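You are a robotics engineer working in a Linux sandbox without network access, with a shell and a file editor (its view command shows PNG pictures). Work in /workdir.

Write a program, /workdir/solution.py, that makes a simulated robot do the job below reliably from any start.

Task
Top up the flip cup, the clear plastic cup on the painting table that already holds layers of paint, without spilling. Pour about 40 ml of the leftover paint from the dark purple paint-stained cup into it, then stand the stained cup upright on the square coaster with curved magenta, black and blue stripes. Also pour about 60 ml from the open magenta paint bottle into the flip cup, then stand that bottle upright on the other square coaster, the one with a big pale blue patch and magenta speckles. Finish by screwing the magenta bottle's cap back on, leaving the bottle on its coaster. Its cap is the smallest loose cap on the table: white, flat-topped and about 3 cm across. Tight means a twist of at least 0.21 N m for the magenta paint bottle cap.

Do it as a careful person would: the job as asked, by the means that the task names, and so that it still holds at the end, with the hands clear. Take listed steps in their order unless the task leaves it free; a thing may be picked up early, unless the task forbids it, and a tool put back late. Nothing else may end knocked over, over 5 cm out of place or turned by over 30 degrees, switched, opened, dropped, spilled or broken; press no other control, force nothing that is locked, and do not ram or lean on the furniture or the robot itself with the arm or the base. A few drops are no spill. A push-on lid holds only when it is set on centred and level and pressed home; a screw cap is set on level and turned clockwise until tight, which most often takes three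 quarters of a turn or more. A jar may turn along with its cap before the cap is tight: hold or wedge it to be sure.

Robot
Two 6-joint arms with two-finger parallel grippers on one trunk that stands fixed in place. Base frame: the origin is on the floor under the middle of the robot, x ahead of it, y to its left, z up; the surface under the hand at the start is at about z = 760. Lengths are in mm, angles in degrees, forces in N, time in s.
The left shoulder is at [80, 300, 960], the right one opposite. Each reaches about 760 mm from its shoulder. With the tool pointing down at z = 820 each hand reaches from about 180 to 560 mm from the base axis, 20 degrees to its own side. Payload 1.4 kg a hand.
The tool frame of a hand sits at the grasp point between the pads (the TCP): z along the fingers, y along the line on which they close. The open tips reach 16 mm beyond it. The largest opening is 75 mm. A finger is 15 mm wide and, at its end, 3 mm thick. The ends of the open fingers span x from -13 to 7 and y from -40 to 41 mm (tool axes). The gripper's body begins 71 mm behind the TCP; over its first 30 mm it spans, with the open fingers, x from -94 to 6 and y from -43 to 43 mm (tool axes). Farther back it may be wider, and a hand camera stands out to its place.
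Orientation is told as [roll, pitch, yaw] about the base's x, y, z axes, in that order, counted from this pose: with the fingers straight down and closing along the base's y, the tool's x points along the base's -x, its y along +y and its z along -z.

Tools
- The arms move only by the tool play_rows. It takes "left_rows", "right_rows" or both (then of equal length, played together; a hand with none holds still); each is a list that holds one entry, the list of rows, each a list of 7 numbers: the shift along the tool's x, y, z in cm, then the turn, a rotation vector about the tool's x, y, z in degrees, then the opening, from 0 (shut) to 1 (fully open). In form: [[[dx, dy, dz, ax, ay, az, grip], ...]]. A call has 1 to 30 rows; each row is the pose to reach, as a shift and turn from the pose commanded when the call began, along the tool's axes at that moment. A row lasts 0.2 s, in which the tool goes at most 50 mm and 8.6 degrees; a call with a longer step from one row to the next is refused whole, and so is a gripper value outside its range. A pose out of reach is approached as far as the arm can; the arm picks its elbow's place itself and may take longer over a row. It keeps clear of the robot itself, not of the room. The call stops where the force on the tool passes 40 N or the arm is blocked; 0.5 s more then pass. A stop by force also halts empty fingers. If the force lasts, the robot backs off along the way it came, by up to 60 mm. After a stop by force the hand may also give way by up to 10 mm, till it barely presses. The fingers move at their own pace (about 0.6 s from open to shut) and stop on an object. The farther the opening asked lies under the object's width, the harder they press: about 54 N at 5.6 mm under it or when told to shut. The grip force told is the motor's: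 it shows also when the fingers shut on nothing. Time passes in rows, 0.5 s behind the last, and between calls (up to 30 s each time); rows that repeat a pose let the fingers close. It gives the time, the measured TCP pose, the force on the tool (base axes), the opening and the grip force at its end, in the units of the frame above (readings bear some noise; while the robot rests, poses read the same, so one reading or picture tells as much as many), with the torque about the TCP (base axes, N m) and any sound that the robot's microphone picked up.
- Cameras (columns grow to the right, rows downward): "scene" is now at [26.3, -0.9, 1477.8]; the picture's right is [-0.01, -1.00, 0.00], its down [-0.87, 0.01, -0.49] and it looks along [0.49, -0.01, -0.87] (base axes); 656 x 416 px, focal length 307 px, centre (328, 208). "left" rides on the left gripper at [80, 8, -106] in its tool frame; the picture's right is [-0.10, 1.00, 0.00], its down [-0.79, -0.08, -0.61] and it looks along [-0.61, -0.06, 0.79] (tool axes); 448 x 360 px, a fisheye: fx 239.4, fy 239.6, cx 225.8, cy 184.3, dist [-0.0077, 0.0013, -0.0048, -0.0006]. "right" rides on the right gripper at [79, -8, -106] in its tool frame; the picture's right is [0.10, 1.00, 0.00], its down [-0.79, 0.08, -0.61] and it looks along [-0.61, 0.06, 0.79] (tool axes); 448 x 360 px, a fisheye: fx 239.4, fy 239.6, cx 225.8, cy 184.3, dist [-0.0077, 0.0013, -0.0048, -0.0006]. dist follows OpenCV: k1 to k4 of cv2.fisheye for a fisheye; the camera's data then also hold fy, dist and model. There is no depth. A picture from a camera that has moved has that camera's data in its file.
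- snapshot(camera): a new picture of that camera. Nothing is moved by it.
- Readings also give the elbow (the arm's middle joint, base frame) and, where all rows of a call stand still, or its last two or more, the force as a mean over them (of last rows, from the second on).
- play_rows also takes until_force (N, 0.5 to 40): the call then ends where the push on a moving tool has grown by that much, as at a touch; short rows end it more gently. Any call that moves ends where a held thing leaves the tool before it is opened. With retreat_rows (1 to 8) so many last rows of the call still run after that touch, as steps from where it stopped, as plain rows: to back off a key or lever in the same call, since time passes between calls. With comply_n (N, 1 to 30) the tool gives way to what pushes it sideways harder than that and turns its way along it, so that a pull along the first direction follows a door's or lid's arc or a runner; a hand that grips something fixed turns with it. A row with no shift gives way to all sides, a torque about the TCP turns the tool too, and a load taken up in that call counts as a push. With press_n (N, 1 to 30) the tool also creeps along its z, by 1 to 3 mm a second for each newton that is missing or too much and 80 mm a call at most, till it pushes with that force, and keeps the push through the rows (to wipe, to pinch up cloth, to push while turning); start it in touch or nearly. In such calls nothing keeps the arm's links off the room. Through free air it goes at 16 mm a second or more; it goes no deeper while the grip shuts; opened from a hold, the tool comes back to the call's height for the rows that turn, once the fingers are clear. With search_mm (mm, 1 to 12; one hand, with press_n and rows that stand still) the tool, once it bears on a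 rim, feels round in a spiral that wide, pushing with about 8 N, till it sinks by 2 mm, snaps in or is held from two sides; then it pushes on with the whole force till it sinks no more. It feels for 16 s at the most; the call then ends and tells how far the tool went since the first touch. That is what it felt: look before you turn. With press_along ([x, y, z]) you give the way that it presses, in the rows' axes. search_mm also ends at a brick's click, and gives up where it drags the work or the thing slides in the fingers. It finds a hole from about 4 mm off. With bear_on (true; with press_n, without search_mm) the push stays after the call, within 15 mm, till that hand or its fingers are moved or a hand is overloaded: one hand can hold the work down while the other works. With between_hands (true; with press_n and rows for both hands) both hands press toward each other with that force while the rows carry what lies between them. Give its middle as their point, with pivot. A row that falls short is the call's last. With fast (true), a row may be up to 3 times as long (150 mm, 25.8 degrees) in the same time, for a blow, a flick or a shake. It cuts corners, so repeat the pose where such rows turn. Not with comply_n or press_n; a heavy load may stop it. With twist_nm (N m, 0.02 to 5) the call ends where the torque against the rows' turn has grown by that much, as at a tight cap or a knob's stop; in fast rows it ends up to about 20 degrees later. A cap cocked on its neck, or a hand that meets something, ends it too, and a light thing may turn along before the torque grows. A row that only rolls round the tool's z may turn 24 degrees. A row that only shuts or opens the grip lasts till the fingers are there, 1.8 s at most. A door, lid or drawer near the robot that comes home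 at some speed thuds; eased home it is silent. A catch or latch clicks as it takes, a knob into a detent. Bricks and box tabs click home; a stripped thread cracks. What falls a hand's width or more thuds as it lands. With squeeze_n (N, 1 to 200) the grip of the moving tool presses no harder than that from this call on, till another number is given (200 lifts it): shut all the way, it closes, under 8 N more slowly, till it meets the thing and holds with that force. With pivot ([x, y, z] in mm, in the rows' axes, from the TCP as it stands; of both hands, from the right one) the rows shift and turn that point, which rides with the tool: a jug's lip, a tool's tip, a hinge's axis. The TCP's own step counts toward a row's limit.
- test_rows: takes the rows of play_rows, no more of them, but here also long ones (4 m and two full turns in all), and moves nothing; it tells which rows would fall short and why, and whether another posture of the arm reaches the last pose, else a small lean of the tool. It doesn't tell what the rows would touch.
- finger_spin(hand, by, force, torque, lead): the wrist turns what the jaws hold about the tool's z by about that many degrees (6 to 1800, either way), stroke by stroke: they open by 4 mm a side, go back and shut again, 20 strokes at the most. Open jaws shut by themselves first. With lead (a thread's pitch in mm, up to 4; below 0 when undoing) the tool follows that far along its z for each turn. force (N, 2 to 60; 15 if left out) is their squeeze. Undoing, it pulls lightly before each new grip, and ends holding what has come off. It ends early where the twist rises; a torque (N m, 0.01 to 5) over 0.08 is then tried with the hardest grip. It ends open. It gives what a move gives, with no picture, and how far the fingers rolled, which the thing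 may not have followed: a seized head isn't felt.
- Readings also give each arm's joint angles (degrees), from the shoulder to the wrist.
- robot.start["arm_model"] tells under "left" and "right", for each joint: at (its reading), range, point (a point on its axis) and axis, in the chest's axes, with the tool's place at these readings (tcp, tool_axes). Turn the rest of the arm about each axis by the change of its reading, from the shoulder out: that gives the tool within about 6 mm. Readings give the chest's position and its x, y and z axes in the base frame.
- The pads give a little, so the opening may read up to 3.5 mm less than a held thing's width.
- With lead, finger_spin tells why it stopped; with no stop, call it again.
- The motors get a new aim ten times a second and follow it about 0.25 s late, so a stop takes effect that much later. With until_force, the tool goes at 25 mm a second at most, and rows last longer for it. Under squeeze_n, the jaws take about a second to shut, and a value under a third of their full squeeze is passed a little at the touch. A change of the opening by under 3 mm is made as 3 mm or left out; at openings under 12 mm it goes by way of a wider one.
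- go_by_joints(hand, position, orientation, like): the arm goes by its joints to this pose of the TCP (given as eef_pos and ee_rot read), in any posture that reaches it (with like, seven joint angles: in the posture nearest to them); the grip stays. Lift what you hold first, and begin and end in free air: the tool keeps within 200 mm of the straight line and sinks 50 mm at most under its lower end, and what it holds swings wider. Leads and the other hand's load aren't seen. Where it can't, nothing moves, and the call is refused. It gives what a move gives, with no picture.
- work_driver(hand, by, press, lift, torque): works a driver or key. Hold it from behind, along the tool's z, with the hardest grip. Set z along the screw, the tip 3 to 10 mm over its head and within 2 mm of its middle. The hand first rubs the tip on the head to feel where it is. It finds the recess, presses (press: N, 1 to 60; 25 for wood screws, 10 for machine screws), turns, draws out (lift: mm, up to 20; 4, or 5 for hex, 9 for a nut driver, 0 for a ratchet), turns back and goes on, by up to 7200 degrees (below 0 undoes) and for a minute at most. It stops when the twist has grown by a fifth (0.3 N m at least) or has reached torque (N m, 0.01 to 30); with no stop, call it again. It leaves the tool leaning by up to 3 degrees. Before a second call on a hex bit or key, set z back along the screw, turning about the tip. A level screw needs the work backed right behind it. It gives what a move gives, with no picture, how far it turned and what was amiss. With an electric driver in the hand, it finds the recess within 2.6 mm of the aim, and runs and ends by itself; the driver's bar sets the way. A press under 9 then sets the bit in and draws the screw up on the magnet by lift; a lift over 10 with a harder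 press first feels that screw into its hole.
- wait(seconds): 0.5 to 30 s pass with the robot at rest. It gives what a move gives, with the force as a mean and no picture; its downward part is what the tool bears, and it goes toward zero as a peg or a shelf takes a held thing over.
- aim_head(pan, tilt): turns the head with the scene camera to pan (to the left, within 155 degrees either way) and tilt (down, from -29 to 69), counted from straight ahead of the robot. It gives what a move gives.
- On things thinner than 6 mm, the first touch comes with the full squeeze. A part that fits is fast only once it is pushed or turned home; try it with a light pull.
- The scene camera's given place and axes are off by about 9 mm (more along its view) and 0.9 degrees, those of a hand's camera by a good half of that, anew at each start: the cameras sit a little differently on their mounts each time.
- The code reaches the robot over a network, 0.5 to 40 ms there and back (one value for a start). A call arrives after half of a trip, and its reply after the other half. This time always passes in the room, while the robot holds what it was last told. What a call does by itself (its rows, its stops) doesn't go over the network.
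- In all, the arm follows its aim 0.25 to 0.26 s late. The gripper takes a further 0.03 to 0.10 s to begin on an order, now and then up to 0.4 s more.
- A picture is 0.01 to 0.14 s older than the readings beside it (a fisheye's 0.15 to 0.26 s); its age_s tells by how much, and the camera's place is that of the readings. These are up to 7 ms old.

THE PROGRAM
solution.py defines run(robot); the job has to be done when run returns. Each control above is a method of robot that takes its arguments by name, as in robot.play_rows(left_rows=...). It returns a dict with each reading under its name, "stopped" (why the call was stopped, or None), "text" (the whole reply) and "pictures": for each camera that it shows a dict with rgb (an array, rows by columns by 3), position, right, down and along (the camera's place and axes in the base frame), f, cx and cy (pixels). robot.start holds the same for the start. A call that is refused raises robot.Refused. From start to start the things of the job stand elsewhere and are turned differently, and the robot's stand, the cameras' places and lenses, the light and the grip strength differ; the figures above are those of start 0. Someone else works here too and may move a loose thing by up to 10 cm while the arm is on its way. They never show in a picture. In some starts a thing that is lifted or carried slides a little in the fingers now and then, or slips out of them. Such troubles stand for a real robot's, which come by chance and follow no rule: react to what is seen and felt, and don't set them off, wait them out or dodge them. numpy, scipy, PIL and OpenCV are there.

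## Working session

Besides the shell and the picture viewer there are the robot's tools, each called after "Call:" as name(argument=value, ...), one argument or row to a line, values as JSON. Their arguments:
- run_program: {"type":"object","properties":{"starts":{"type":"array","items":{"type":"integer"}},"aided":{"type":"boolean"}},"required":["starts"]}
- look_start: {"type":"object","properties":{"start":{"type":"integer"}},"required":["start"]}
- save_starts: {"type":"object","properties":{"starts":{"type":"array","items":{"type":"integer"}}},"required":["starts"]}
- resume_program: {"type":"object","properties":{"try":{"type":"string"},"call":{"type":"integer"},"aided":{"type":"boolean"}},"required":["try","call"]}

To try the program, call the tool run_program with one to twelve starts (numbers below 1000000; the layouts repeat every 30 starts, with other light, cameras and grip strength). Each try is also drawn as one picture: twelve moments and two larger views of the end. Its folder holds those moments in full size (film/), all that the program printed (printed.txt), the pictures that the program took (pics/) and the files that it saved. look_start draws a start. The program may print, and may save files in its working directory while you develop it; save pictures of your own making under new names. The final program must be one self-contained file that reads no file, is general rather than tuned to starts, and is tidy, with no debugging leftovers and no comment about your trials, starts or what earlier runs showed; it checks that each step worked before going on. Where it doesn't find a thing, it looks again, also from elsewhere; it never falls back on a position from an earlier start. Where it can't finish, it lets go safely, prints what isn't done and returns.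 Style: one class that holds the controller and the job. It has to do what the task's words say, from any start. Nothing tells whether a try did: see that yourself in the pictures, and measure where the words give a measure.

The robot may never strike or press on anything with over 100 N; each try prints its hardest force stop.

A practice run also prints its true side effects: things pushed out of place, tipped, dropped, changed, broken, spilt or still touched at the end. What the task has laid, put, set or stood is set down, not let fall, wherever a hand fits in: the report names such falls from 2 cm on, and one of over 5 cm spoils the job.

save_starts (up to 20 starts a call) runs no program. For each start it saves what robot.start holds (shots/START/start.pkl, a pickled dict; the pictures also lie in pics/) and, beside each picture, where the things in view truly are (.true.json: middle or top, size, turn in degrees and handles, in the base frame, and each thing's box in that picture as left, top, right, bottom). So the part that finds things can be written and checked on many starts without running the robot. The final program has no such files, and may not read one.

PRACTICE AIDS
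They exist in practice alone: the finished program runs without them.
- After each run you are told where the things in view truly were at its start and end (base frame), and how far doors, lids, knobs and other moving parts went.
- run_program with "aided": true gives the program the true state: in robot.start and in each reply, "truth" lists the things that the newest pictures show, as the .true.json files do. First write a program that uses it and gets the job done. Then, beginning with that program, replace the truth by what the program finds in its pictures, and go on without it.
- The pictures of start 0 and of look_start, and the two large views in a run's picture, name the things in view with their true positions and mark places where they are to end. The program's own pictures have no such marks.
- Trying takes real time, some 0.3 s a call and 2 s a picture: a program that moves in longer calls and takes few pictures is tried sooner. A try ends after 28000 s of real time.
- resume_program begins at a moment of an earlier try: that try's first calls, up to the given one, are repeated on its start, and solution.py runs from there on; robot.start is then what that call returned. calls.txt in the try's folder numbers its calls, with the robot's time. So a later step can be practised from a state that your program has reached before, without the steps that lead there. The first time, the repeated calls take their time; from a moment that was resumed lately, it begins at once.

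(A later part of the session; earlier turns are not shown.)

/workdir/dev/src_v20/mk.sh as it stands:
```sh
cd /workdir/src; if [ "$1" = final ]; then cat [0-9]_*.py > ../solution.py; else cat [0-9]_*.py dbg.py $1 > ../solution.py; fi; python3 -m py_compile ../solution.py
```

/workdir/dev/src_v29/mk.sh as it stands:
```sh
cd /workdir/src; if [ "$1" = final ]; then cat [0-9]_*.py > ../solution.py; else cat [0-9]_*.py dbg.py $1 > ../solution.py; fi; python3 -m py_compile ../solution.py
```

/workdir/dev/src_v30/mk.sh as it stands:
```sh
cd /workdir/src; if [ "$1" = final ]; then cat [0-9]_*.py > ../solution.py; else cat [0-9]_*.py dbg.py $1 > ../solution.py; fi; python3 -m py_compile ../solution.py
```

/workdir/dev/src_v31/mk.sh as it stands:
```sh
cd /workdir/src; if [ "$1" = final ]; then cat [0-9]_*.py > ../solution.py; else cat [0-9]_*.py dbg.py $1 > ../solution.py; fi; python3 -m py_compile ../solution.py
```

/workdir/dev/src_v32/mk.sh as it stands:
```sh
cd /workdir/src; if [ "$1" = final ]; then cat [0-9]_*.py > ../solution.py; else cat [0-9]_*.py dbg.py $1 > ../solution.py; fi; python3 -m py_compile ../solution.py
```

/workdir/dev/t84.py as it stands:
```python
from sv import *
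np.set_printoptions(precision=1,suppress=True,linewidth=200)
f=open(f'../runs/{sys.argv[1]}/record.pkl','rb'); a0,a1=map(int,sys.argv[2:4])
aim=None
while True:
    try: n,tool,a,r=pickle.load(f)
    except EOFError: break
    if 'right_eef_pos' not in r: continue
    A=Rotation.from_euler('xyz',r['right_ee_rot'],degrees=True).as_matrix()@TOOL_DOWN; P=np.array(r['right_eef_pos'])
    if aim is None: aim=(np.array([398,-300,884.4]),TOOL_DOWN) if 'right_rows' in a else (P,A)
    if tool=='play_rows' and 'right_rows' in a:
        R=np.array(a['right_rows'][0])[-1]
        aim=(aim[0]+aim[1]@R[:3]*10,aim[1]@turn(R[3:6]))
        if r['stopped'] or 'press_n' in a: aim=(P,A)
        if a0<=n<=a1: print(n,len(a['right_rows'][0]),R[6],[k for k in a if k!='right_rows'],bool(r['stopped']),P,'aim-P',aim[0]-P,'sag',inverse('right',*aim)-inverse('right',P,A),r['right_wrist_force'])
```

```bash
cd /workdir; for s in 52 34 51; do echo == $s; grep "lowered\|swivel\|>> play\|PRINT" runs/041_start$s/log.txt | cut -c1-230; done; cd dev; OMP_NUM_THREADS=1 python3 t84.py 041_start52 150 240 | cut -c1-170 | awk 'NR%3==0'
```

```text
== 52
[167 215]   lowered [ 1.1  0.3 -0.4] [-4.9, -3.2, 1.9] true rel [0.  9.  0.5] tilts 2 0
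[193 236]   lowered [ 1.1  1.2 -0.4] [4.4, 2.3, 2.8] true rel [0.  7.  0.5] tilts 1 0
[214 254]   lowered [-0.6  0.9 -0.8] [5.1, 1.5, 2.5] true rel [0.  6.  0.5] tilts 1 0
[216 273] >> play_rows ['the right tool went since the first touch: [2.4, 2.4, 0.5]']
[217 273] >> play_rows ["stopped in row 1 (right hand): the force on the tool changed by as much as was asked; the commanded pose now lies on the row's line, as far along as the tool got"]
[237 293]   lowered [ 0.9  0.4 -0.7] [5.9, 3.3, 3.8] true rel [2.  2.  0.5] tilts 1 0
[239 311] >> play_rows ['the right tool went since the first touch: [2.0, 3.3, -0.8]']
[240 312] >> play_rows ["stopped in row 2 (right hand): the force on the tool changed by as much as was asked; the commanded pose now lies on the row's line, as far along as the tool got"]
[243 320]   swivel 0 78.9 False [-0.1 -1.4  1. ] [-6.4, -6.5, -1.1] [0.04, -0.2, 0.12] 30.6 true rel [  0.    2.  -11.5] tilts 1 1 [-103.0, -82.0]
[246 327]   swivel 80 -79.6 False [-2.5  1.3 -1.6] [-9.8, -5.4, -3.0] [0.02, -0.08, -0.08] 43.5 true rel [  0.    1.  -11.5] tilts 1 1 [-102.0, -82.0]
[249 337]   swivel 0 79.8 False [ 0.8 -1.7  0.9] [1.2, 0.9, 1.6] [-0.17, 0.05, 0.12] 30.3 true rel [  0.    1.  -12.5] tilts 0 0 [179.0, -82.0]
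[252 344]   swivel 80 -80.0 False [-2.4 -0.7 -1.7] [-3.8, -1.2, -0.6] [-0.04, -0.02, -0.05] 43.5 true rel [ -1.    0.  -12.5] tilts 0 0 [180.0, -82.0]
[257 355]   swivel 0 79.8 False [ 1.3 -2.5  2.6] [-4.3, -7.2, -0.2] [-0.15, 0.04, 0.09] 30.3 true rel [  0.    0.  -13.5] tilts 0 0 [100.0, -82.0]
[260 361]   swivel 80 -79.4 False [-1.1  0.7 -0.8] [-5.1, -1.8, -1.5] [-0.01, -0.03, -0.02] 43.2 true rel [  0.    0.  -13.5] tilts 0 0 [101.0, -82.0]
[262 368] >> play_rows ['stopped in row 8 (right hand): the torque grew by the amount asked; the commanded pose is now the measured one']
[263 369]   swivel 0 26.6 True [-0.8 -1.2 -1.6] [1.1, 0.3, 1.3] [-0.06, 0.0, -0.08] 30.3 true rel [  0.    0.  -13.5] tilts 0 0 [75.0, -83.0]
[274 380] PRINT The cap is tight after 265 degrees, at about 0.33 N m.
== 34
[172 219]   lowered [0.6 0.3 1.7] [-0.7, 0.2, 2.6] true rel [-1.   7.   0.5] tilts 1 0
[199 244]   lowered [ -1.4   0.5 -11.8] [-1.4, -1.3, 2.8] true rel [  0.    0.  -10.5] tilts 0 0
[201 247]   swivel 72 31.7 False [-1.4  0.7  0.1] [6.7, 4.5, 1.6] [-0.12, 0.09, 0.13] 30.2 true rel [  0.    0.  -10.5] tilts 0 0 [-33.0, -123.0]
[204 252]   swivel 104 -32.0 False [-1.1 -0.3  0. ] [-8.9, -4.6, -3.8] [-0.02, 0.0, -0.09] 43.4 true rel [  0.    0.  -10.5] tilts 0 0 [-33.0, -123.0]
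[206 257]   swivel 72 31.7 False [-0.4  1.5  1. ] [6.0, 3.8, 1.8] [-0.2, 0.04, 0.08] 30.6 true rel [  0.    0.  -11.5] tilts 0 0 [-65.0, -123.0]
[209 262]   swivel 104 -31.4 False [-0.3 -0.1  0.9] [-4.8, -1.3, -0.9] [-0.02, -0.04, -0.06] 43.6 true rel [  0.    0.  -11.5] tilts 0 0 [-65.0, -123.0]
[211 267]   swivel 72 32.0 False [-0.7  1.7  1.4] [6.2, 2.8, 0.8] [-0.13, 0.06, 0.07] 30.6 true rel [  0.    1.  -11.5] tilts 0 0 [-97.0, -123.0]
[214 272]   swivel 104 -31.8 False [-1.5 -0.4  0.1] [-4.7, -3.3, -1.1] [-0.01, -0.02, -0.04] 43.6 true rel [  0.    1.  -11.5] tilts 0 0 [-97.0, -123.0]
[216 277]   swivel 72 30.9 False [-0.5  1.5 -0.1] [4.5, 4.4, 1.4] [0.03, -0.11, 0.06] 30.2 true rel [  1.    1.  -11.5] tilts 0 0 [-128.0, -123.0]
[219 282]   swivel 104 -30.8 False [-1.  -1.2  1. ] [-6.4, -3.3, -1.8] [-0.01, -0.06, -0.05] 43.4 true rel [  0.    1.  -11.5] tilts 0 0 [-128.0, -123.0]
[221 287]   swivel 72 31.7 False [-1.3  1.1  1. ] [4.8, 3.6, 1.6] [-0.15, 0.12, 0.12] 30.2 true rel [  1.    0.  -12.5] tilts 0 0 [-159.0, -123.0]
[224 292]   swivel 104 -31.7 False [0.1 0.7 0.5] [-6.1, -2.6, -0.9] [-0.09, -0.05, -0.08] 43.2 true rel [  1.    0.  -12.5] tilts 0 0 [-159.0, -123.0]
[226 297]   swivel 72 31.3 False [-1.   2.   1.2] [8.0, 5.0, 2.5] [-0.07, -0.01, 0.13] 30.4 true rel [  0.    1.  -12.5] tilts 0 0 [169.0, -123.0]
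[229 301]   swivel 104 -31.4 False [-0.8 -0.3  0.9] [-5.6, -2.8, -2.2] [0.01, -0.05, -0.05] 43.6 true rel [  0.    1.  -12.5] tilts 0 0 [169.0, -123.0]
[231 308]   swivel 72 32.0 False [-1.5  1.6  1.2] [6.6, 4.0, 1.8] [-0.02, 0.07, 0.09] 30.8 true rel [  1.    0.  -13.5] tilts 0 0 [137.0, -123.0]
[234 312]   swivel 104 -31.6 False [ 0.1  0.1 -0.7] [-6.9, -2.1, -2.5] [-0.02, -0.02, -0.05] 43.7 true rel [  1.    0.  -13.5] tilts 0 0 [137.0, -123.0]
[236 318]   swivel 72 31.0 False [-1.2  1.5  0.5] [4.3, 3.8, 0.1] [-0.07, 0.02, 0.24] 30.4 true rel [  1.    0.  -13.5] tilts 0 0 [106.0, -123.0]
[239 323]   swivel 104 -30.8 False [0.2 0.7 0.8] [2.6, 1.7, 1.4] [-0.06, 0.02, -0.08] 43.6 true rel [  1.    0.  -13.5] tilts 0 0 [106.0, -123.0]
[241 327] >> play_rows ['stopped in row 4 (right hand): the torque grew by the amount asked; the commanded pose is now the measured one']
[242 328]   swivel 72 6.8 True [-2.5  0.8  0.5] [-4.2, -2.2, -2.0] [0.06, -0.01, -0.13] 30.2 true rel [ -1.    0.  -13.5] tilts 0 0 [99.0, -123.0]
[267 354]   swivel 104 -16.9 False [0.4 1.1 0.1] [-6.4, -2.8, -2.0] [0.0, -0.04, -0.08] 43.0 true rel [  0.    1.  -13.5] tilts 1 1 [90.0, -124.0]
[269 358] >> play_rows ['stopped in row 3 (right hand): the torque grew by the amount asked; the commanded pose is now the measured one']
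[270 359]   swivel 72 1.2 True [-2.4  0.7  0.3] [-6.4, -3.3, -1.2] [0.14, -0.12, -0.11] 30.8 true rel [  0.    1.  -13.5] tilts 1 1 [89.0, -124.0]
[279 368] PRINT The cap is tight after 260 degrees, at about 0.41 N m.
== 51
[163 208]   lowered [ 0.2  0.7 -0.2] [4.6, 2.9, 2.2] true rel [ 0.   3.  -0.5] tilts 1 0
[182 224]   lowered [ 0.8  0.2 -0.8] [10.9, 5.0, 3.8] true rel [2.  1.  0.5] tilts 2 0
[202 242]   lowered [ -0.8  -0.1 -12.4] [2.7, 2.2, 1.7] true rel [ -1.    1.  -10.5] tilts 1 1
[204 245]   swivel 72 31.4 False [ 0.1  0.8 -0.2] [2.7, 1.1, -0.6] [0.07, 0.03, 0.06] 30.7 true rel [  0.    1.  -10.5] tilts 1 1 [-43.0, -60.0]
[207 250]   swivel 104 -31.7 False [-1.4 -0.5 -0.7] [-7.7, -2.3, -2.6] [0.0, 0.01, -0.02] 43.7 true rel [  0.    1.  -10.5] tilts 1 1 [-43.0, -60.0]
[209 254]   swivel 72 32.0 False [ 0.   0.8 -0.7] [6.8, 2.9, 1.5] [-0.11, 0.05, 0.12] 30.6 true rel [  0.    1.  -11.5] tilts 0 1 [-75.0, -59.0]
[212 259]   swivel 104 -32.2 False [-1.  -0.4 -1.1] [-11.0, -4.0, -2.4] [-0.09, -0.05, -0.09] 43.6 true rel [  0.    1.  -11.5] tilts 1 1 [-75.0, -60.0]
[214 264]   swivel 72 32.0 False [-0.1  0.8 -1.4] [5.6, 2.9, 0.1] [-0.11, -0.01, 0.11] 30.4 true rel [  0.    0.  -11.5] tilts 0 0 [-107.0, -60.0]
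[217 268]   swivel 104 -31.5 False [-1.4  0.4 -0.2] [-6.0, -2.9, -1.0] [-0.06, 0.02, -0.03] 43.4 true rel [  0.    0.  -11.5] tilts 0 0 [-107.0, -60.0]
[219 274]   swivel 72 32.3 False [-0.5  1.  -0.6] [6.2, 2.6, 0.3] [-0.1, 0.14, 0.15] 30.6 true rel [  0.    0.  -12.5] tilts 0 0 [-139.0, -60.0]
[222 279]   swivel 104 -32.0 False [-1.1  0.7 -0.1] [2.4, 1.9, 0.9] [-0.07, 0.08, -0.05] 43.6 true rel [  0.    0.  -12.5] tilts 0 0 [-139.0, -60.0]
[224 284]   swivel 72 31.3 False [-0.4  1.4 -0.4] [3.4, 1.3, -0.1] [0.07, 0.03, 0.06] 30.7 true rel [  0.    0.  -12.5] tilts 0 0 [-170.0, -60.0]
[227 289]   swivel 104 -31.5 False [-1.8 -0.2 -0.7] [-6.0, -2.0, -1.7] [-0.04, -0.01, -0.02] 43.7 true rel [  0.   -1.  -12.5] tilts 0 0 [-170.0, -60.0]
[229 294]   swivel 72 31.5 False [-0.2  1.  -1.1] [3.5, 2.5, -0.4] [0.04, 0.02, 0.1] 30.6 true rel [  0.    0.  -12.5] tilts 0 0 [158.0, -60.0]
[232 298]   swivel 104 -31.2 False [-1.  -0.7 -0.9] [-4.5, -1.3, -1.0] [-0.08, 0.03, -0.06] 43.6 true rel [  0.    0.  -12.5] tilts 0 0 [158.0, -60.0]
[234 304]   swivel 72 31.3 False [-0.3  0.9 -0.9] [6.5, 3.2, 0.6] [-0.02, 0.13, 0.11] 30.4 true rel [  0.    0.  -13.5] tilts 0 0 [127.0, -60.0]
[237 308]   swivel 104 -31.2 False [ 0.1  0.2 -0.5] [-6.2, -2.6, -1.1] [-0.07, -0.04, -0.06] 43.4 true rel [  0.    0.  -13.5] tilts 0 0 [127.0, -60.0]
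[239 315]   swivel 72 31.2 False [-1.   0.6 -0.7] [3.9, 1.6, 1.9] [0.09, 0.14, 0.22] 30.3 true rel [  0.    0.  -13.5] tilts 0 0 [96.0, -60.0]
[242 319]   swivel 104 -30.8 False [-0.7 -0.4 -0.6] [-12.1, -5.4, -2.3] [-0.05, -0.1, -0.06] 43.3 true rel [  0.    0.  -13.5] tilts 0 0 [96.0, -60.0]
[244 323] >> play_rows ['stopped in row 4 (right hand): the torque grew by the amount asked; the commanded pose is now the measured one']
[245 325]   swivel 72 7.5 True [-2.2  0.4 -0.7] [-2.8, -1.5, 0.4] [0.05, 0.02, -0.2] 30.6 true rel [  0.    0.  -13.5] tilts 0 0 [89.0, -60.0]
[265 344] PRINT The cap is tight after 260 degrees, at about 0.32 N m.
154 1 0.0 [] False [465.9  30.5 959.3] aim-P [-0.3  3.6  0.8] sag [ 0.2  0.1 -0.2 -0.4 -0.5  0.3] [-6.1, -4.0, -3.6]
157 1 0.0 [] False [465.8  31.9 959.8] aim-P [-2.3  1.7 -1.7] sag [ 0.1  0.1  0.2  0.1 -0.6 -0.3] [-5.5, -3.2, -2.5]
160 1 0.0 [] False [467.5  32.7 954.8] aim-P [-0.7 -0.8  5.1] sag [-0.1 -1.3  1.3 -0.8 -0.1 -0.1] [5.1, 2.6, 1.5]
163 2 0.0 [] False [467.2  31.6 954.9] aim-P [-0.  -1.4  5. ] sag [-0.3 -1.1  1.  -0.6 -0.4 -0. ] [2.5, 1.4, 0.2]
166 2 0.0 [] False [466.9  32.9 951.7] aim-P [ -0.5  -1.9 -11.2] sag [-0.1  0.8  0.9 -0.4  0.   0. ] [-9.7, -5.8, -1.7]
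169 5 0.0 [] False [471.9  27.7 989.1] aim-P [-0.6 -1.6 -5.3] sag [-0.2 -0.9  2.9 -1.5 -0.3 -0.3] [0.7, 1.1, 1.8]
172 1 0.0 [] False [466.9  26.5 982.2] aim-P [1.2 0.4 6.6] sag [-0.   0.1 -1.5  0.7  0.1  0.1] [2.6, 2.4, 0.4]
177 1 0.0 [] False [469.4  28.3 981.5] aim-P [-0.4 -1.6 -0.7] sag [-0.  -1.2  2.3 -1.3  0.3  0. ] [-5.4, -3.7, -3.1]
182 1 0.0 [] False [465.6  31.2 961.9] aim-P [-1.5  1.2  4.1] sag [ 0.2 -0.9  0.8 -0.5 -0.1 -0.5] [5.4, 3.5, 1.8]
185 1 0.0 [] False [465.6  30.5 961.5] aim-P [0.2 1.6 7.6] sag [ 0.2 -1.1  0.4 -0.7  0.2  0. ] [-7.6, -4.3, -4.3]
188 1 0.0 [] False [465.2  30.5 956.4] aim-P [-0.7  0.5 -3.2] sag [ 0.2 -0.   0.7 -0.5  0.2 -0.1] [2.8, 1.4, 1.4]
191 2 0.0 [] False [464.8  29.3 954.7] aim-P [-0.1 -0.1  5.3] sag [ 0.1 -0.8  0.2 -0.2  0.4  0.4] [5.6, 3.2, 1.4]
194 3 0.0 [] False [465.9  30.3 963.7] aim-P [ 0.4  0.  -3.3] sag [-0.1  0.6 -0.4  0.2 -0.4 -0.2] [-3.5, -1.6, -1.1]
197 1 0.0 [] False [468.3  25.2 986.2] aim-P [ 1.4 -0.3  3.3] sag [-0.2  0.1 -0.8  0.3 -0.3 -0.2] [-8.3, -4.2, -4.1]
202 1 0.0 [] False [469.6  26.1 976.7] aim-P [ 1.5 -0.1 -4.6] sag [ 0.   0.3  0.3 -0.5  0.4  0. ] [-10.2, -6.1, -5.3]
207 1 0.0 [] False [466.4  28.2 958.6] aim-P [-1.3  1.7  3.9] sag [ 0.3 -0.9  0.8 -0.6  0.4  0.1] [2.1, 1.1, 1.3]
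210 1 0.0 [] False [466.2  28.  956.1] aim-P [ 0.8  0.7 -3. ] sag [ 0.1  0.6 -0.5  0.2  0.2 -0.2] [-2.4, -1.6, -0.6]
213 2 0.0 [] False [466.6  28.6 953.1] aim-P [-0.4  0.9  2.8] sag [ 0.1 -0.6  0.6 -0.5  0.  -0.3] [4.0, 2.2, 0.8]
216 3 0.0 ['press_n', 'search_mm', 'press_along'] False [468.3  32.1 949.4] aim-P [0. 0. 0.] sag [0. 0. 0. 0. 0. 0.] [-2.2, -1.6, 9.3]
220 7 0.0 [] False [471.8  24.5 988.9] aim-P [ 1.7  0.7 -3.2] sag [-0.1  0.1  0.7 -0.9 -0.3  0.1] [4.8, 3.0, 3.5]
223 1 0.0 [] False [469.   24.3 982.3] aim-P [ 3.1  0.4 -2.6] sag [-0.3  0.9 -0.9 -0.1 -0.4  0.3] [4.0, 1.7, 3.2]
230 5 0.0 [] False [469.3  24.6 961.3] aim-P [1.8 0.8 8.7] sag [-0.2 -1.4  1.  -1.3 -0.4  0. ] [3.1, 2.3, 0.3]
233 1 0.0 [] False [467.   25.5 958.6] aim-P [ 3.1  1.9 -2.8] sag [-0.1  0.4  0.1 -1.  -0.4 -0.1] [-3.2, -1.8, 0.3]
236 2 0.0 [] False [469.1  25.9 952.7] aim-P [ 2.7  0.6 -0.6] sag [-0.2 -0.3  0.8 -1.3 -0.2 -0.1] [1.3, -0.8, 0.9]
239 3 0.0 ['press_n', 'search_mm', 'press_along'] False [468.   28.9 938.3] aim-P [0. 0. 0.] sag [0. 0. 0. 0. 0. 0.] [-7.0, -6.0, 9.3]
```

View /workdir/runs/041_start50/film.png

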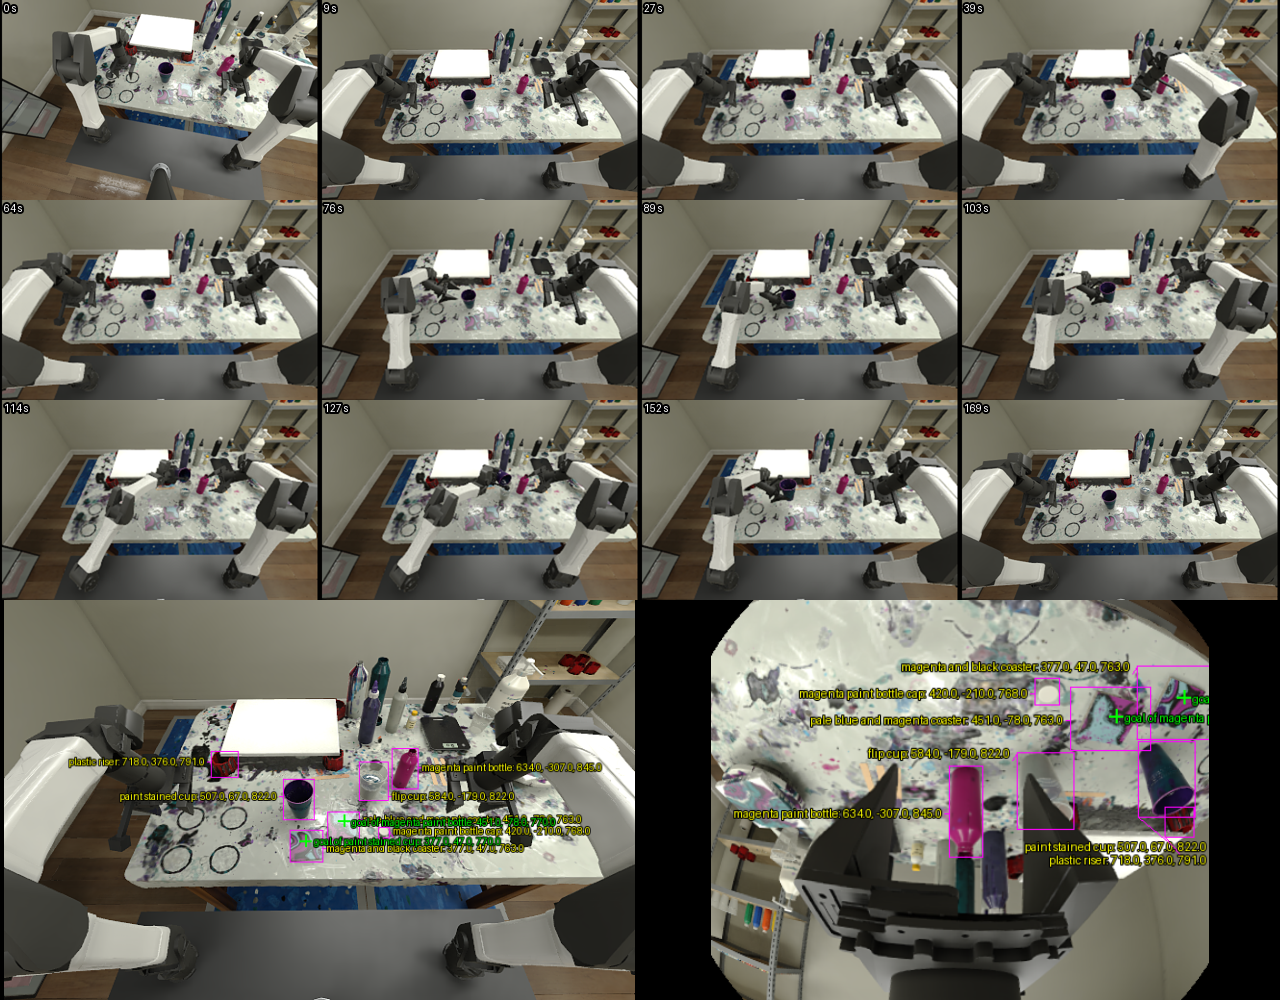

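```bash
cd /workdir; sed -n '/== seat_cap/,/== screw/p' runs/041_start34/log.txt | cut -c1-230;  sed -n '/== seat_cap/,/== screw/p' runs/041_start51/log.txt | cut -c1-230; grep -n "def search_mouth" -A32 src/2_vision.py; grep -n "CAP_GRASPS" -B2 -A6 src/1_geometry.py
```

```text
[148 193] == seat_cap 104
[149 193] >> test_rows ['every row is in reach']
[149 193] pursue right [436.5   2.1 994.9] [ 35.  39.  48.  72.  57. -66.] 22
[157 206]   hold cap [32] [6.9 5.9] err [-1.1 -2.   3.8] tilt 0.8 1 w 30.2 => err [-1.2 -1.9  4.4] tilt 1.1 d [-0.4  0.1 -0.5] 0.3
[157 206]   mouth [434.8  10.4 938.2] d [-0.7  4.4  0. ] rel [ 0.4 -4.8 33.7] true rel [-1.   0.  30.5] tilts 1 0
[160 208]   hold cap [33] [7.2 7.1] err [-0.9 -1.3  4.6] tilt 0.1 0 w 30.2 => err [-1.2 -1.7  4.6] tilt 0.1 d [ 0.2  0.4 -0.2] 0.0
[160 208]   mouth [434.8  10.7 938.2] d [0.  0.3 0. ] rel [ 0.3  0.2 26.9] true rel [-1.   5.  23.5] tilts 0 0
[172 219]   lowered [0.6 0.3 1.7] [-0.7, 0.2, 2.6] true rel [-1.   7.   0.5] tilts 1 0
[179 225]   hold cap [34] [6.6 6.4] err [-0.4 -2.8  4.7] tilt 0.3 0 w 30.2 => err [-0.1 -2.2  4.6] tilt 0.4 d [-0.4 -0.5  0.4] -0.1
[179 225]   mouth [436.1   8.  940.8] d [ 1.3 -2.7  0. ] rel [-1.9  3.5 36.3] true rel [-3.   6.  35.5] tilts 0 0
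[182 227]   hold cap [35] [7.1 7.1] err [ 0.3 -2.7  5. ] tilt 0.1 0 w 30.2 => err [ 0.1 -2.9  5. ] tilt 0.1 d [ 0.1  0.3 -0. ] 0.0
[182 227]   mouth [436.6   7.2 940.8] d [ 0.5 -0.8  0. ] rel [-1.3  1.5 25.7] true rel [-2.   4.  24.5] tilts 0 0
[199 244]   lowered [ -1.4   0.5 -11.8] [-1.4, -1.3, 2.8] true rel [  0.    0.  -10.5] tilts 0 0
[200 245]   -> seat_cap [435.7   7.1 929.8] 2s
[200 245] == screw 104 72
[139 182] == seat_cap 104
[140 182] >> test_rows ['every row is in reach']
[140 182] pursue right [415.2  29.5 992.6] [ 32.  44.  46.  82.  50. -63.] 22
[148 195]   hold cap [31] [6.4 6. ] err [ 0.9 -0.7  1.8] tilt 0.6 1 w 30.7 => err [ 0.9 -0.9  2.4] tilt 0.5 d [-0.3  0.1 -0.6] -0.6
[148 195]   mouth [412.5  40.5 938.2] d [-1.1  4.   0. ] rel [-0.4 -5.7 33.7] true rel [-1.  -3.  32.5] tilts 1 0
[151 197]   hold cap [32] [6.7 6.7] err [ 0.5 -0.2  2.8] tilt 0.0 1 w 30.7 => err [0.2 0.7 2.4] tilt 0.7 d [-0.6  0.   1. ] -0.6
[151 197]   mouth [411.2  41.4 938.2] d [-1.3  1.   0. ] rel [ 1.2  0.  26.7] true rel [ 0.   2.  25.5] tilts 1 0
[163 208]   lowered [ 0.2  0.7 -0.2] [4.6, 2.9, 2.2] true rel [ 0.   3.  -0.5] tilts 1 0
[167 211]   hold cap [33] [5.9 5.7] err [0.8 1.4 2. ] tilt 0.2 2 w 30.7 => err [1.  1.4 2.6] tilt 2.0 d [-0.6 -0.2 -0.4] -2.2
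[167 211]   mouth [412.4  40.6 938.8] d [ 1.2 -0.8  0. ] rel [-1.2  0.7 33.3] true rel [-2.   1.  32.5] tilts 2 0
[171 214]   hold cap [34] [6.7 6. ] err [2.2 0.1 2.7] tilt 0.4 4 w 30.7 => err [1.9 0.8 1.7] tilt 2.0 d [0.2 0.1 1.1] 2.0
[171 214]   mouth [413.   40.1 938.8] d [ 0.7 -0.5  0. ] rel [ 0.2  1.1 26.4] true rel [-1.   2.  26.5] tilts 4 0
[182 224]   lowered [ 0.8  0.2 -0.8] [10.9, 5.0, 3.8] true rel [2.  1.  0.5] tilts 2 0
[186 228]   hold cap [35] [5.7 5.5] err [1.8 1.8 2.2] tilt 0.2 2 w 30.7 => err [1.7 1.9 2.8] tilt 2.1 d [-0.8  0.  -0.2] -2.3
[186 228]   mouth [413.   41.1 938.9] d [0. 1. 0.] rel [-0.1 -0.2 33.4] true rel [-1.   0.  32.5] tilts 2 0
[189 230]   hold cap [36] [6.5 5.5] err [1.  2.4 2.1] tilt 0.4 3 w 30.7 => err [0.5 3.2 1. ] tilt 2.0 d [0.1 0.3 1.2] 2.1
[189 230]   mouth [412.7  40.6 938.9] d [-0.3 -0.4  0. ] rel [ 1.1  1.  25.6] true rel [ 1.   0.  26.5] tilts 3 0
[202 242]   lowered [ -0.8  -0.1 -12.4] [2.7, 2.2, 1.7] true rel [ -1.    1.  -10.5] tilts 1 1
[203 243]   -> seat_cap [411.7  40.7 926.5] 3s
[203 243] == screw 104 72
213:def search_mouth(view, centre):
214-    """Best middle of the bottle's mouth near a centre at that height, and its match."""
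215-    circle, painted = ring(36)[None], paint_map(view, 'bottle')
216-    for reach, step, sigma in ((16, 0.8, 1.0), (1.5, 0.15, 0.7)):
217-        centres = grid_around(centre, reach, step).reshape(-1, 1, 3)
218-        rims = centres + MOUTH_RADIUS * circle
219-        match = edge_match(view, sigma, rims, np.cross(UP, circle)).mean(1)
220-        match *= sample(painted, project(view, centres + 0.75 * MOUTH_RADIUS * circle)).mean(1)
221-        centre = centres[match.argmax(), 0]
222-    return centre, match.max()
223-
224-
225-def fit_pose(score, pivot, foot, axes, spread):
226-    """Pose near a guess that scores best, its score and that of the guess.
227-
228-    The rows of spread are the likely shifts and turns about the pivot.
229-    """
230-    random = np.random.default_rng(0)
231-    mean, scatter = np.zeros(len(spread)), np.eye(len(spread))
232-    for sigma in (3.0, 3.0, 1.6, 1.6, 1.0, 1.0, 0.7, 0.7, 0.7):
233-        draws = random.multivariate_normal(mean, scatter, 500)
234-        draws[0] = mean
235-        changes = draws @ spread
236-        rotations = Rotation.from_rotvec(changes[:, 3:], degrees=True).as_matrix()
237-        feet = pivot + changes[:, :3] + rotations @ (foot - pivot)
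238-        match = score(feet, rotations @ axes, sigma)
239-        best = draws[np.argsort(0.004 * (draws ** 2).sum(1) - match)[:40]]
240-        mean, scatter = best.mean(0), 1.5 * np.cov(best.T) + 1e-4 * np.eye(len(spread))
241-    feet, axes = np.array([feet[0], foot]), np.array([rotations[0] @ axes, axes])
242-    return feet[0], axes[0], *score(feet, axes, 1.0)
243-
244-
245-def search_slip(score, foot, axes, pinch):
87-# in as (back, up) from the thing's foot, the opening, the squeeze, and the width it must have.
88-# A flatter grasp of the cap reaches farther.
89:CAP_GRASPS = [
90-    SimpleNamespace(pitch=pitch, roll=0, azimuths=range(-70, 115, 8), opening=0.75,
91-                    way=((back, 100), (back, 46), (back, up)), squeeze=30, widths=(26, 35))
92-    for pitch, back, up in ((65, 4, 21), (60, 5, 20.7), (55, 5.7, 20.5), (49, 6.5, 20))]
93-STEADYING_GRASPS = [
94-    SimpleNamespace(pitch=pitch, roll=roll, azimuths=range(-135, 30, 6), opening=1.0,
95-                    way=((56, height + 4), (3, height)), squeeze=35, widths=(50, 61))
--
100-    'bottle': SimpleNamespace(pitch=12, roll=0, azimuths=range(-45, 85, 8), opening=1.0,
101-                              way=((90, 108), (0, 105)), squeeze=30, widths=(50, 61)),
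102:    'cap': CAP_GRASPS[0]}
103-
104-
105-def turn(vector):
106-    """Rotation matrix of a rotation vector."""
107-    return cv2.Rodrigues(np.radians(np.asarray(vector, float)))[0]
108-
```

```bash
cd /workdir; sh src/mk.sh final; awk 'length>100' solution.py | wc -l; wc -l solution.py; cat src/1_geometry.py | sed -n 1,104p; cat src/4_find.py
```

```text
0
1807 solution.py
"""Top up the flip cup from the stained cup and the magenta bottle, then cap the bottle.

Lengths are in mm and angles in degrees.  The arms' readings are corrected by matching the
hand cameras' view of the table cloth against the scene camera's; things are found by
fitting their outlines to the pictures; the free hand watches the paint level in each pour.
"""
import itertools
from functools import partial
from types import SimpleNamespace

import cv2
import numpy as np
from scipy.spatial.transform import Rotation

TABLE = 760.0
UP = np.array([0.0, 0.0, 1.0])
SIGN = {'left': 1, 'right': -1}
OTHER = {'left': 'right', 'right': 'left'}

# The arm: base turn, shoulder, elbow, wrist pitch, wrist yaw, wrist roll.
SHOULDERS = {side: np.array([60.0, 300.0 * sign, 960.0]) for side, sign in SIGN.items()}
TOOL_DOWN = np.diag([-1.0, 1.0, -1.0])
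UPPER_ARM, FOREARM, WRIST_LINK, ELBOW_ZERO = 264.0, 252.25, 73.9, 13.75
WRIST = np.array([-44.0, 0.0, -166.5])
JOINT_RANGE = np.array([[-148, 173], [-88, 118], [2, 175], [-88, 88], [2, 178], [-118, 118]])
JOINT_FRICTION = np.array([0.17, 0.66, 0.38, 0.27, 0.32, 0.3])
FINGERTIP = np.array([7.0, 38.6, 13.0])
FLEX = 1.2

# Calibration of one arm: joint offsets, their part that varies with posture, shift of the
# arm's base, shift and turn of the hand camera; and that of the scene camera.
OFFSET, DRIFT, SHIFT, MOUNT = slice(0, 6), slice(6, 12), slice(12, 15), slice(15, 21)
ARM_SPREAD = np.array([0.7, 0.8, 0.8, 3.5, 3.0, 3.0, 0.1, 0.12, 0.15, 0.25, 0.25, 0.25,
                       10, 10, 8, 4.5, 4.5, 4.5, 0.35, 0.35, 0.35])
SCENE_SPREAD = np.array([4.5, 4.5, 7.0, 0.5, 0.5, 0.5])
PART = {'scene': slice(0, 6), 'left': slice(6, 27), 'right': slice(27, 48)}

# Round things as (height, radius) pairs.
CUP_SHAPE = np.array([(0, 28), (63, 37.7), (80, 39.5), (119, 44), (122.5, 46)])
FLIP_SHAPE = np.array([(0, 28), (63, 37.7), (80, 39.5), (119, 44), (121.5, 47)])
BOTTLE_SHAPE = np.array([(0, 28.5), (124, 28.5), (135, 26), (145, 20), (155, 12.8), (170, 12.5)])
MOUTH_HEIGHT, MOUTH_RADIUS = BOTTLE_SHAPE[-1, 0], 11.3
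CAP_SHAPE = np.array([(0, 15.7), (15.5, 15.7), (17, 14.7)])
COASTER_SHAPE = np.array([(0, 62), (7, 62)])
SHAPES = {'cup': CUP_SHAPE, 'flip cup': FLIP_SHAPE, 'bottle': BOTTLE_SHAPE, 'cap': CAP_SHAPE,
          'striped coaster': COASTER_SHAPE, 'pale coaster': COASTER_SHAPE}

# The coasters' faces in 1 cm cells, from pale blue (0) over grey or black (2) to magenta (9).
PATTERNS = {
    'striped coaster': ('2353241111', '4443154344', '5320023320', '1123332000', '1478775201',
                        '2678888423', '2323588524', '1123258624', '0455427854', '2411425775'),
    'pale coaster': ('1137886564', '0013674674', '0101344784', '1100245686', '1000122367',
                     '2000001136', '4000100025', '3000000025', '1210000025', '2431101212')}

# The match from which a thing counts as seen, and the middle and reach of the first search.
GOOD_MATCH = {'cup': 0.52, 'flip cup': 0.33, 'bottle': 0.48, 'mouth': 0.8, 'cap': 0.48,
              'striped coaster': 0.75, 'pale coaster': 0.75}
WORKSPACE = np.array([500.0, 20.0, TABLE]), (290, 420)

# Moving: how far someone may shift a thing, the rises that a route may take, the least angle
# between both hands at the bottle, and the force (N) that tells of a touch from below.
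MOVED_BY = 100
RISES = 0, 50, 110, 180
HANDS_APART = 32
BEARING = 15

# Pouring: the gap over the flip cup's rim, its wall, the levels and rises to look for, the
# level to expect, the rise that the first paint does not show, the least rise that counts,
# the volume of a millimetre's rise, and the share of a pour that is enough.
POUR_GAP, CUP_WALL = 20, 0.7
LEVELS, SWELLS = np.arange(40, 115, 0.2), np.arange(-3, 30, 0.2)
USUAL_LEVEL, SKIN_HEIGHT, FIRST_RISE, ML_PER_MM, ENOUGH = 58.0, 1.2, 0.9, 3.9, 0.8

# Capping: the twists (N m) that end a stroke, that a tight cap must bear and that the joints
# take up; the squeeze (N) for that test, and the turn before which the cap cannot be home.
STOPPING_TWIST, PROVING_TWIST, JOINT_DRAG = 0.3, 0.45, 0.13
PROVING_SQUEEZE, LEAST_TURN = 42, 120

PLACINGS = ('left', 'cup', 'striped coaster'), ('right', 'bottle', 'pale coaster')

# Each pour: millilitres, tilts to plan for, the step that keeps up a gentle flow, and the
# millilitres that still run out while tilting back.
POURS = {'cup': SimpleNamespace(amount=40, tilts=(60, 72, 84, 94, 104), step=1.0, tail=4),
         'bottle': SimpleNamespace(amount=60, tilts=(55, 70, 84, 96, 108), step=0.6, tail=5)}

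# How each thing is taken: pitch and roll of the tool, azimuths to choose from, the TCP's way
# in as (back, up) from the thing's foot, the opening, the squeeze, and the width it must have.
# A flatter grasp of the cap reaches farther.
CAP_GRASPS = [
    SimpleNamespace(pitch=pitch, roll=0, azimuths=range(-70, 115, 8), opening=0.75,
                    way=((back, 100), (back, 46), (back, up)), squeeze=30, widths=(26, 35))
    for pitch, back, up in ((65, 4, 21), (60, 5, 20.7), (55, 5.7, 20.5), (49, 6.5, 20))]
STEADYING_GRASPS = [
    SimpleNamespace(pitch=pitch, roll=roll, azimuths=range(-135, 30, 6), opening=1.0,
                    way=((56, height + 4), (3, height)), squeeze=35, widths=(50, 61))
    for pitch, roll, height in ((12, 180, 100), (7, 0, 100), (12, 0, 100), (20, 0, 62))]
GRASPS = {
    'cup': SimpleNamespace(pitch=42, roll=180, azimuths=range(-135, -20, 8), opening=1.0,
                           way=((70, 135), (70, 37), (1, 35)), squeeze=25, widths=(56, 71)),
    'bottle': SimpleNamespace(pitch=12, roll=0, azimuths=range(-45, 85, 8), opening=1.0,
                              way=((90, 108), (0, 105)), squeeze=30, widths=(50, 61)),
    'cap': CAP_GRASPS[0]}



    # ---- Finding things ----

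    def mask_for(self, name, view):
        """Where in a view neither the robot nor another thing hides a thing."""
        mask = view.open.copy()
        bodies = {other: (foot, np.eye(3)) for other, foot in self.things.items()}
        bodies.update({arm.held.name: self.held_pose(side)
                       for side, arm in self.arms.items() if arm.held})
        reach = np.linalg.norm(bodies[name][0] - view.place) if name in bodies else np.inf
        for other, (foot, axes) in bodies.items():
            behind = np.linalg.norm(foot - view.place) > reach + 20 and name not in PATTERNS
            if other != name and SHAPES[other][-1, 0] > 30 and not behind:
                hide(mask, view, foot + (skin(SHAPES[other]) * 1.04) @ axes.T)
        return mask

    def search(self, name, views, centre, reach):
        masks = [self.mask_for(name, view) for view in views]
        if name in PATTERNS:
            return search_coaster(name, views, masks, centre, reach)
        taken = [(foot, SHAPES[name][0, 1] + SHAPES[other][0, 1])
                 for other, foot in self.things.items() if other != name and other not in PATTERNS]
        return search_round(name, views, masks, centre, reach, taken)

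    def find(self, name, views):
        """Measure a thing's place anew, also if it was moved; tell whether it was seen."""
        known = self.things[name]
        foot, match = self.search(name, views, known, 15)
        if match < GOOD_MATCH[name] + 0.1:
            if all(view.camera in SIGN for view in views):
                views = views + [self.look('scene')]
            joint = self.search(name, views, known, 15)
            elsewhere, better = self.search(name, views, known, 135)
            if better > joint[1] + 0.07:
                foot, match = elsewhere, better
            elif joint[1] > match:
                foot, match = joint
        if match >= GOOD_MATCH[name]:
            self.things[name] = foot
        return match >= GOOD_MATCH[name]

    def check_hold(self, side, views):
        """Measure how far the held thing has slid and turned between the fingers."""
        held, (place, axes) = self.arms[side].held, self.pose(side)
        spread = np.zeros((4, 6))
        spread[0, :3], spread[1, :3], spread[2, 3:] = 3 * axes[:, 0], 3 * axes[:, 2], 5 * axes[:, 1]
        spread[3, :3] = 7 * axes @ held.axes[:, 2]
        masks = [self.mask_for(held.name, view) for view in views]
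        if held.name == 'cap':
            spread[:3] *= 0.6
            spread[3, :3] = 0.7 * axes[:, 1]
            masks = [np.ones_like(mask) for mask in masks]
        score = partial(joint_likeness, held.name, views, masks)
        foot, lean, match, before = fit_pose(score, place, *self.held_pose(side), spread)
        if match >= 0.8 * GOOD_MATCH[held.name] and (match > before + 0.06 or held.name == 'cap'):
            held.foot, held.axes = axes.T @ (foot - place), axes.T @ lean

    def own_score(self, side):
        """A new picture by a hand's camera, as a score for poses of its load in the tool."""
        view = self.snapshot(side)
        view.place, view.axes = self.mount(side, self.calibration)
        return partial(held_likeness, self.arms[side].held.name, view)

    def mark_hold(self, side):
        """Note how a hand's own camera sees the cup or the bottle that it has just gripped."""
        held = self.arms[side].held
        spread = np.diag([3, 3, 3, 2, 2, 2])[:3 if held.name == 'cup' else 6]
        score = self.own_score(side)
        *held.seen, held.match, _ = fit_pose(score, np.zeros(3), held.foot, held.axes, spread)

    def has_slid(self, side):
        """Follow any slip of the cup or the bottle in the fingers; tell whether it was large."""
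        held = self.arms[side].held
        if held.name not in POURS:
            return False
        pinch, before = -held.foot @ held.axes, held.foot + held.skin @ held.axes.T
        slip, match, unmoved = search_slip(self.own_score(side), *held.seen, pinch)
        clear = match > max(unmoved + 0.07, 0.55 * held.match)
        if clear and np.hypot(slip[0] / 3, slip[1] / 4) > 1:
            held.seen = [part[0] for part in slipped(*held.seen, pinch, slip[None])]
            (held.foot,), (held.axes,) = slipped(held.foot, held.axes, pinch, slip[None])
        return np.linalg.norm(held.foot + held.skin @ held.axes.T - before, axis=1).max() > 11

    def glance(self):
        """See in the scene camera whether anything has been moved."""
        view = self.look('scene')
        for name, known in self.things.items():
            covered = any(np.linalg.norm(foot - known) < 40 and foot[2] > known[2]
                          for foot in self.things.values())
            if name == 'cap' or covered:
                continue
            _, match = self.search(name, [view], known, 10)
            if match < GOOD_MATCH[name]:
                foot, better = self.search(name, [view], known, 135)
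                if better > max(GOOD_MATCH[name], match) + 0.07:
                    self.things[name] = foot

    def viewpoints(self, side, name, height, ranges, elevations, busy=()):
        """Poses from which a hand sees a thing past the other arm's poses, best first."""
        other = OTHER[side]
        path = [self.joints_for(other, pose) for pose in busy] or [self.joints(other)]
        arm = np.vstack([self.spheres(other, q) for q in path])
        screen = np.vstack([self.spheres(other, q, with_load=name == 'flip cup') for q in path])
        target = self.things[name] + height * UP
        shift = self.mount(side, self.calibration)[0]
        rest = self.joints_for(side, self.home(side))
        choices = []
        for azimuth, reach, elevation, off, roll in itertools.product(
                range(-120, 121, 15), ranges, elevations, (12, 26), (0, -90, 90, 180)):
            axes = attitude(azimuth, elevation, roll)
            camera = target - reach * axes[:, 2]
            sight = np.vstack([np.linspace(target, camera, 20)[4:] + aside * axes[:, 1]
                               for aside in (-18, 0, 18)])
            axes = axes @ turn([0, off, 0])
            pose = camera - axes @ shift, axes
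            merit = self.merit(side, [pose], 45, other=arm)
            if merit < 0.3:
                continue
            gaps = np.linalg.norm(sight[:, None] - screen[:, :3], axis=-1) - screen[:, 3]
            free = min([gaps.min()] + [distance_to(SHAPES[thing], sight - foot).min()
                                       for thing, foot in self.things.items() if thing != name])
            effort = np.abs(self.joints_for(side, pose) - rest).sum() / 1200 + reach / 500
            choices.append((merit + min(free, 15) / 25 - effort, azimuth, pose))
        choices.sort(key=lambda choice: -choice[0])
        distinct = []
        for _, azimuth, pose in choices:
            if all(abs(azimuth - earlier) > 25 for earlier, _ in distinct):
                distinct.append((azimuth, pose))
        return [pose for _, pose in distinct]

    def watch(self, side, name, height=10, ranges=(280, 350, 440), elevations=(40, 55), busy=()):
        """Bring a free hand's camera to where it sees a thing; return that view."""
        views = []
        for _ in range(3):
            poses = self.viewpoints(side, name, height, ranges, elevations, busy)[:4]
            for pose in poses[self.failures:] + poses[:self.failures]:
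                path = self.route(side, pose)
                if path is None:
                    continue
                if not self.approach(side, path, name, side):
                    break
                views.append(self.look(side))
                if self.find(name, views[-1:]):
                    return views[-1]
            else:
                break
        foot, match = self.search(name, views + [self.look('scene')], *WORKSPACE)
        if match < 0.85 * GOOD_MATCH[name] or not views:
            raise RuntimeError(f'the {name} cannot be found')
        self.things[name] = foot
        return views[-1]

    def survey(self):
        """Calibrate, and find all things of the job."""
        views = self.calibrate()
        for name in ('cup', 'bottle', 'flip cup', 'striped coaster', 'pale coaster', 'cap'):
            some = [self.scene] + views[1::2]
            self.things[name], match = self.search(name, some, *WORKSPACE)
            if match < GOOD_MATCH[name]:
                self.watch('left' if self.things[name][1] > 0 else 'right', name)
        for name, foot in self.things.items():
            hide(self.scene.cloth, self.scene, foot + skin(SHAPES[name]) * [0.9, 0.9, 1])
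```

```bash
cd /workdir; sh src/mk.sh final; cd dev; export OMP_NUM_THREADS=1; timeout 300 python3 fake.py '[(22,1),(3,1)]' 2>&1 | tail -12; python3 -m pyflakes ../solution.py 2>&1 | head
```

```text
(22, 1) gap(11, 'end right') w | cup p42 -71/0.7 | w | way(-65, -140, 0)/0.9 cam360,-135 | down -79 | w | bottle p12 11/1.0 | way(10, 85, 0)/1.0 cam310,105 | down 19 | cap p60 26/0.8 | w | bottle p7 -87/0.8 | stroke 72,16/0.8 11s
(3, 1) gap(4, 'end right') w | cup p42 -79/0.7 | w | way(-80, -155, 0)/0.9 cam360,-135 | down -79 | w | bottle p12 51/1.0 | way(15, 90, 0)/1.0 cam310,90 | down 67 | cap p65 18/0.8 | w | bottle p12 -99/1.0 | stroke 112,48/1.0 16s
python3.13: No module named pyflakes
```

```bash
cd /workdir; cp solution.py dev/final_v2.py; cp -r src dev/src_v33; grep -c "Dbg\|pickle\|open(" solution.py
```

```text
0
```

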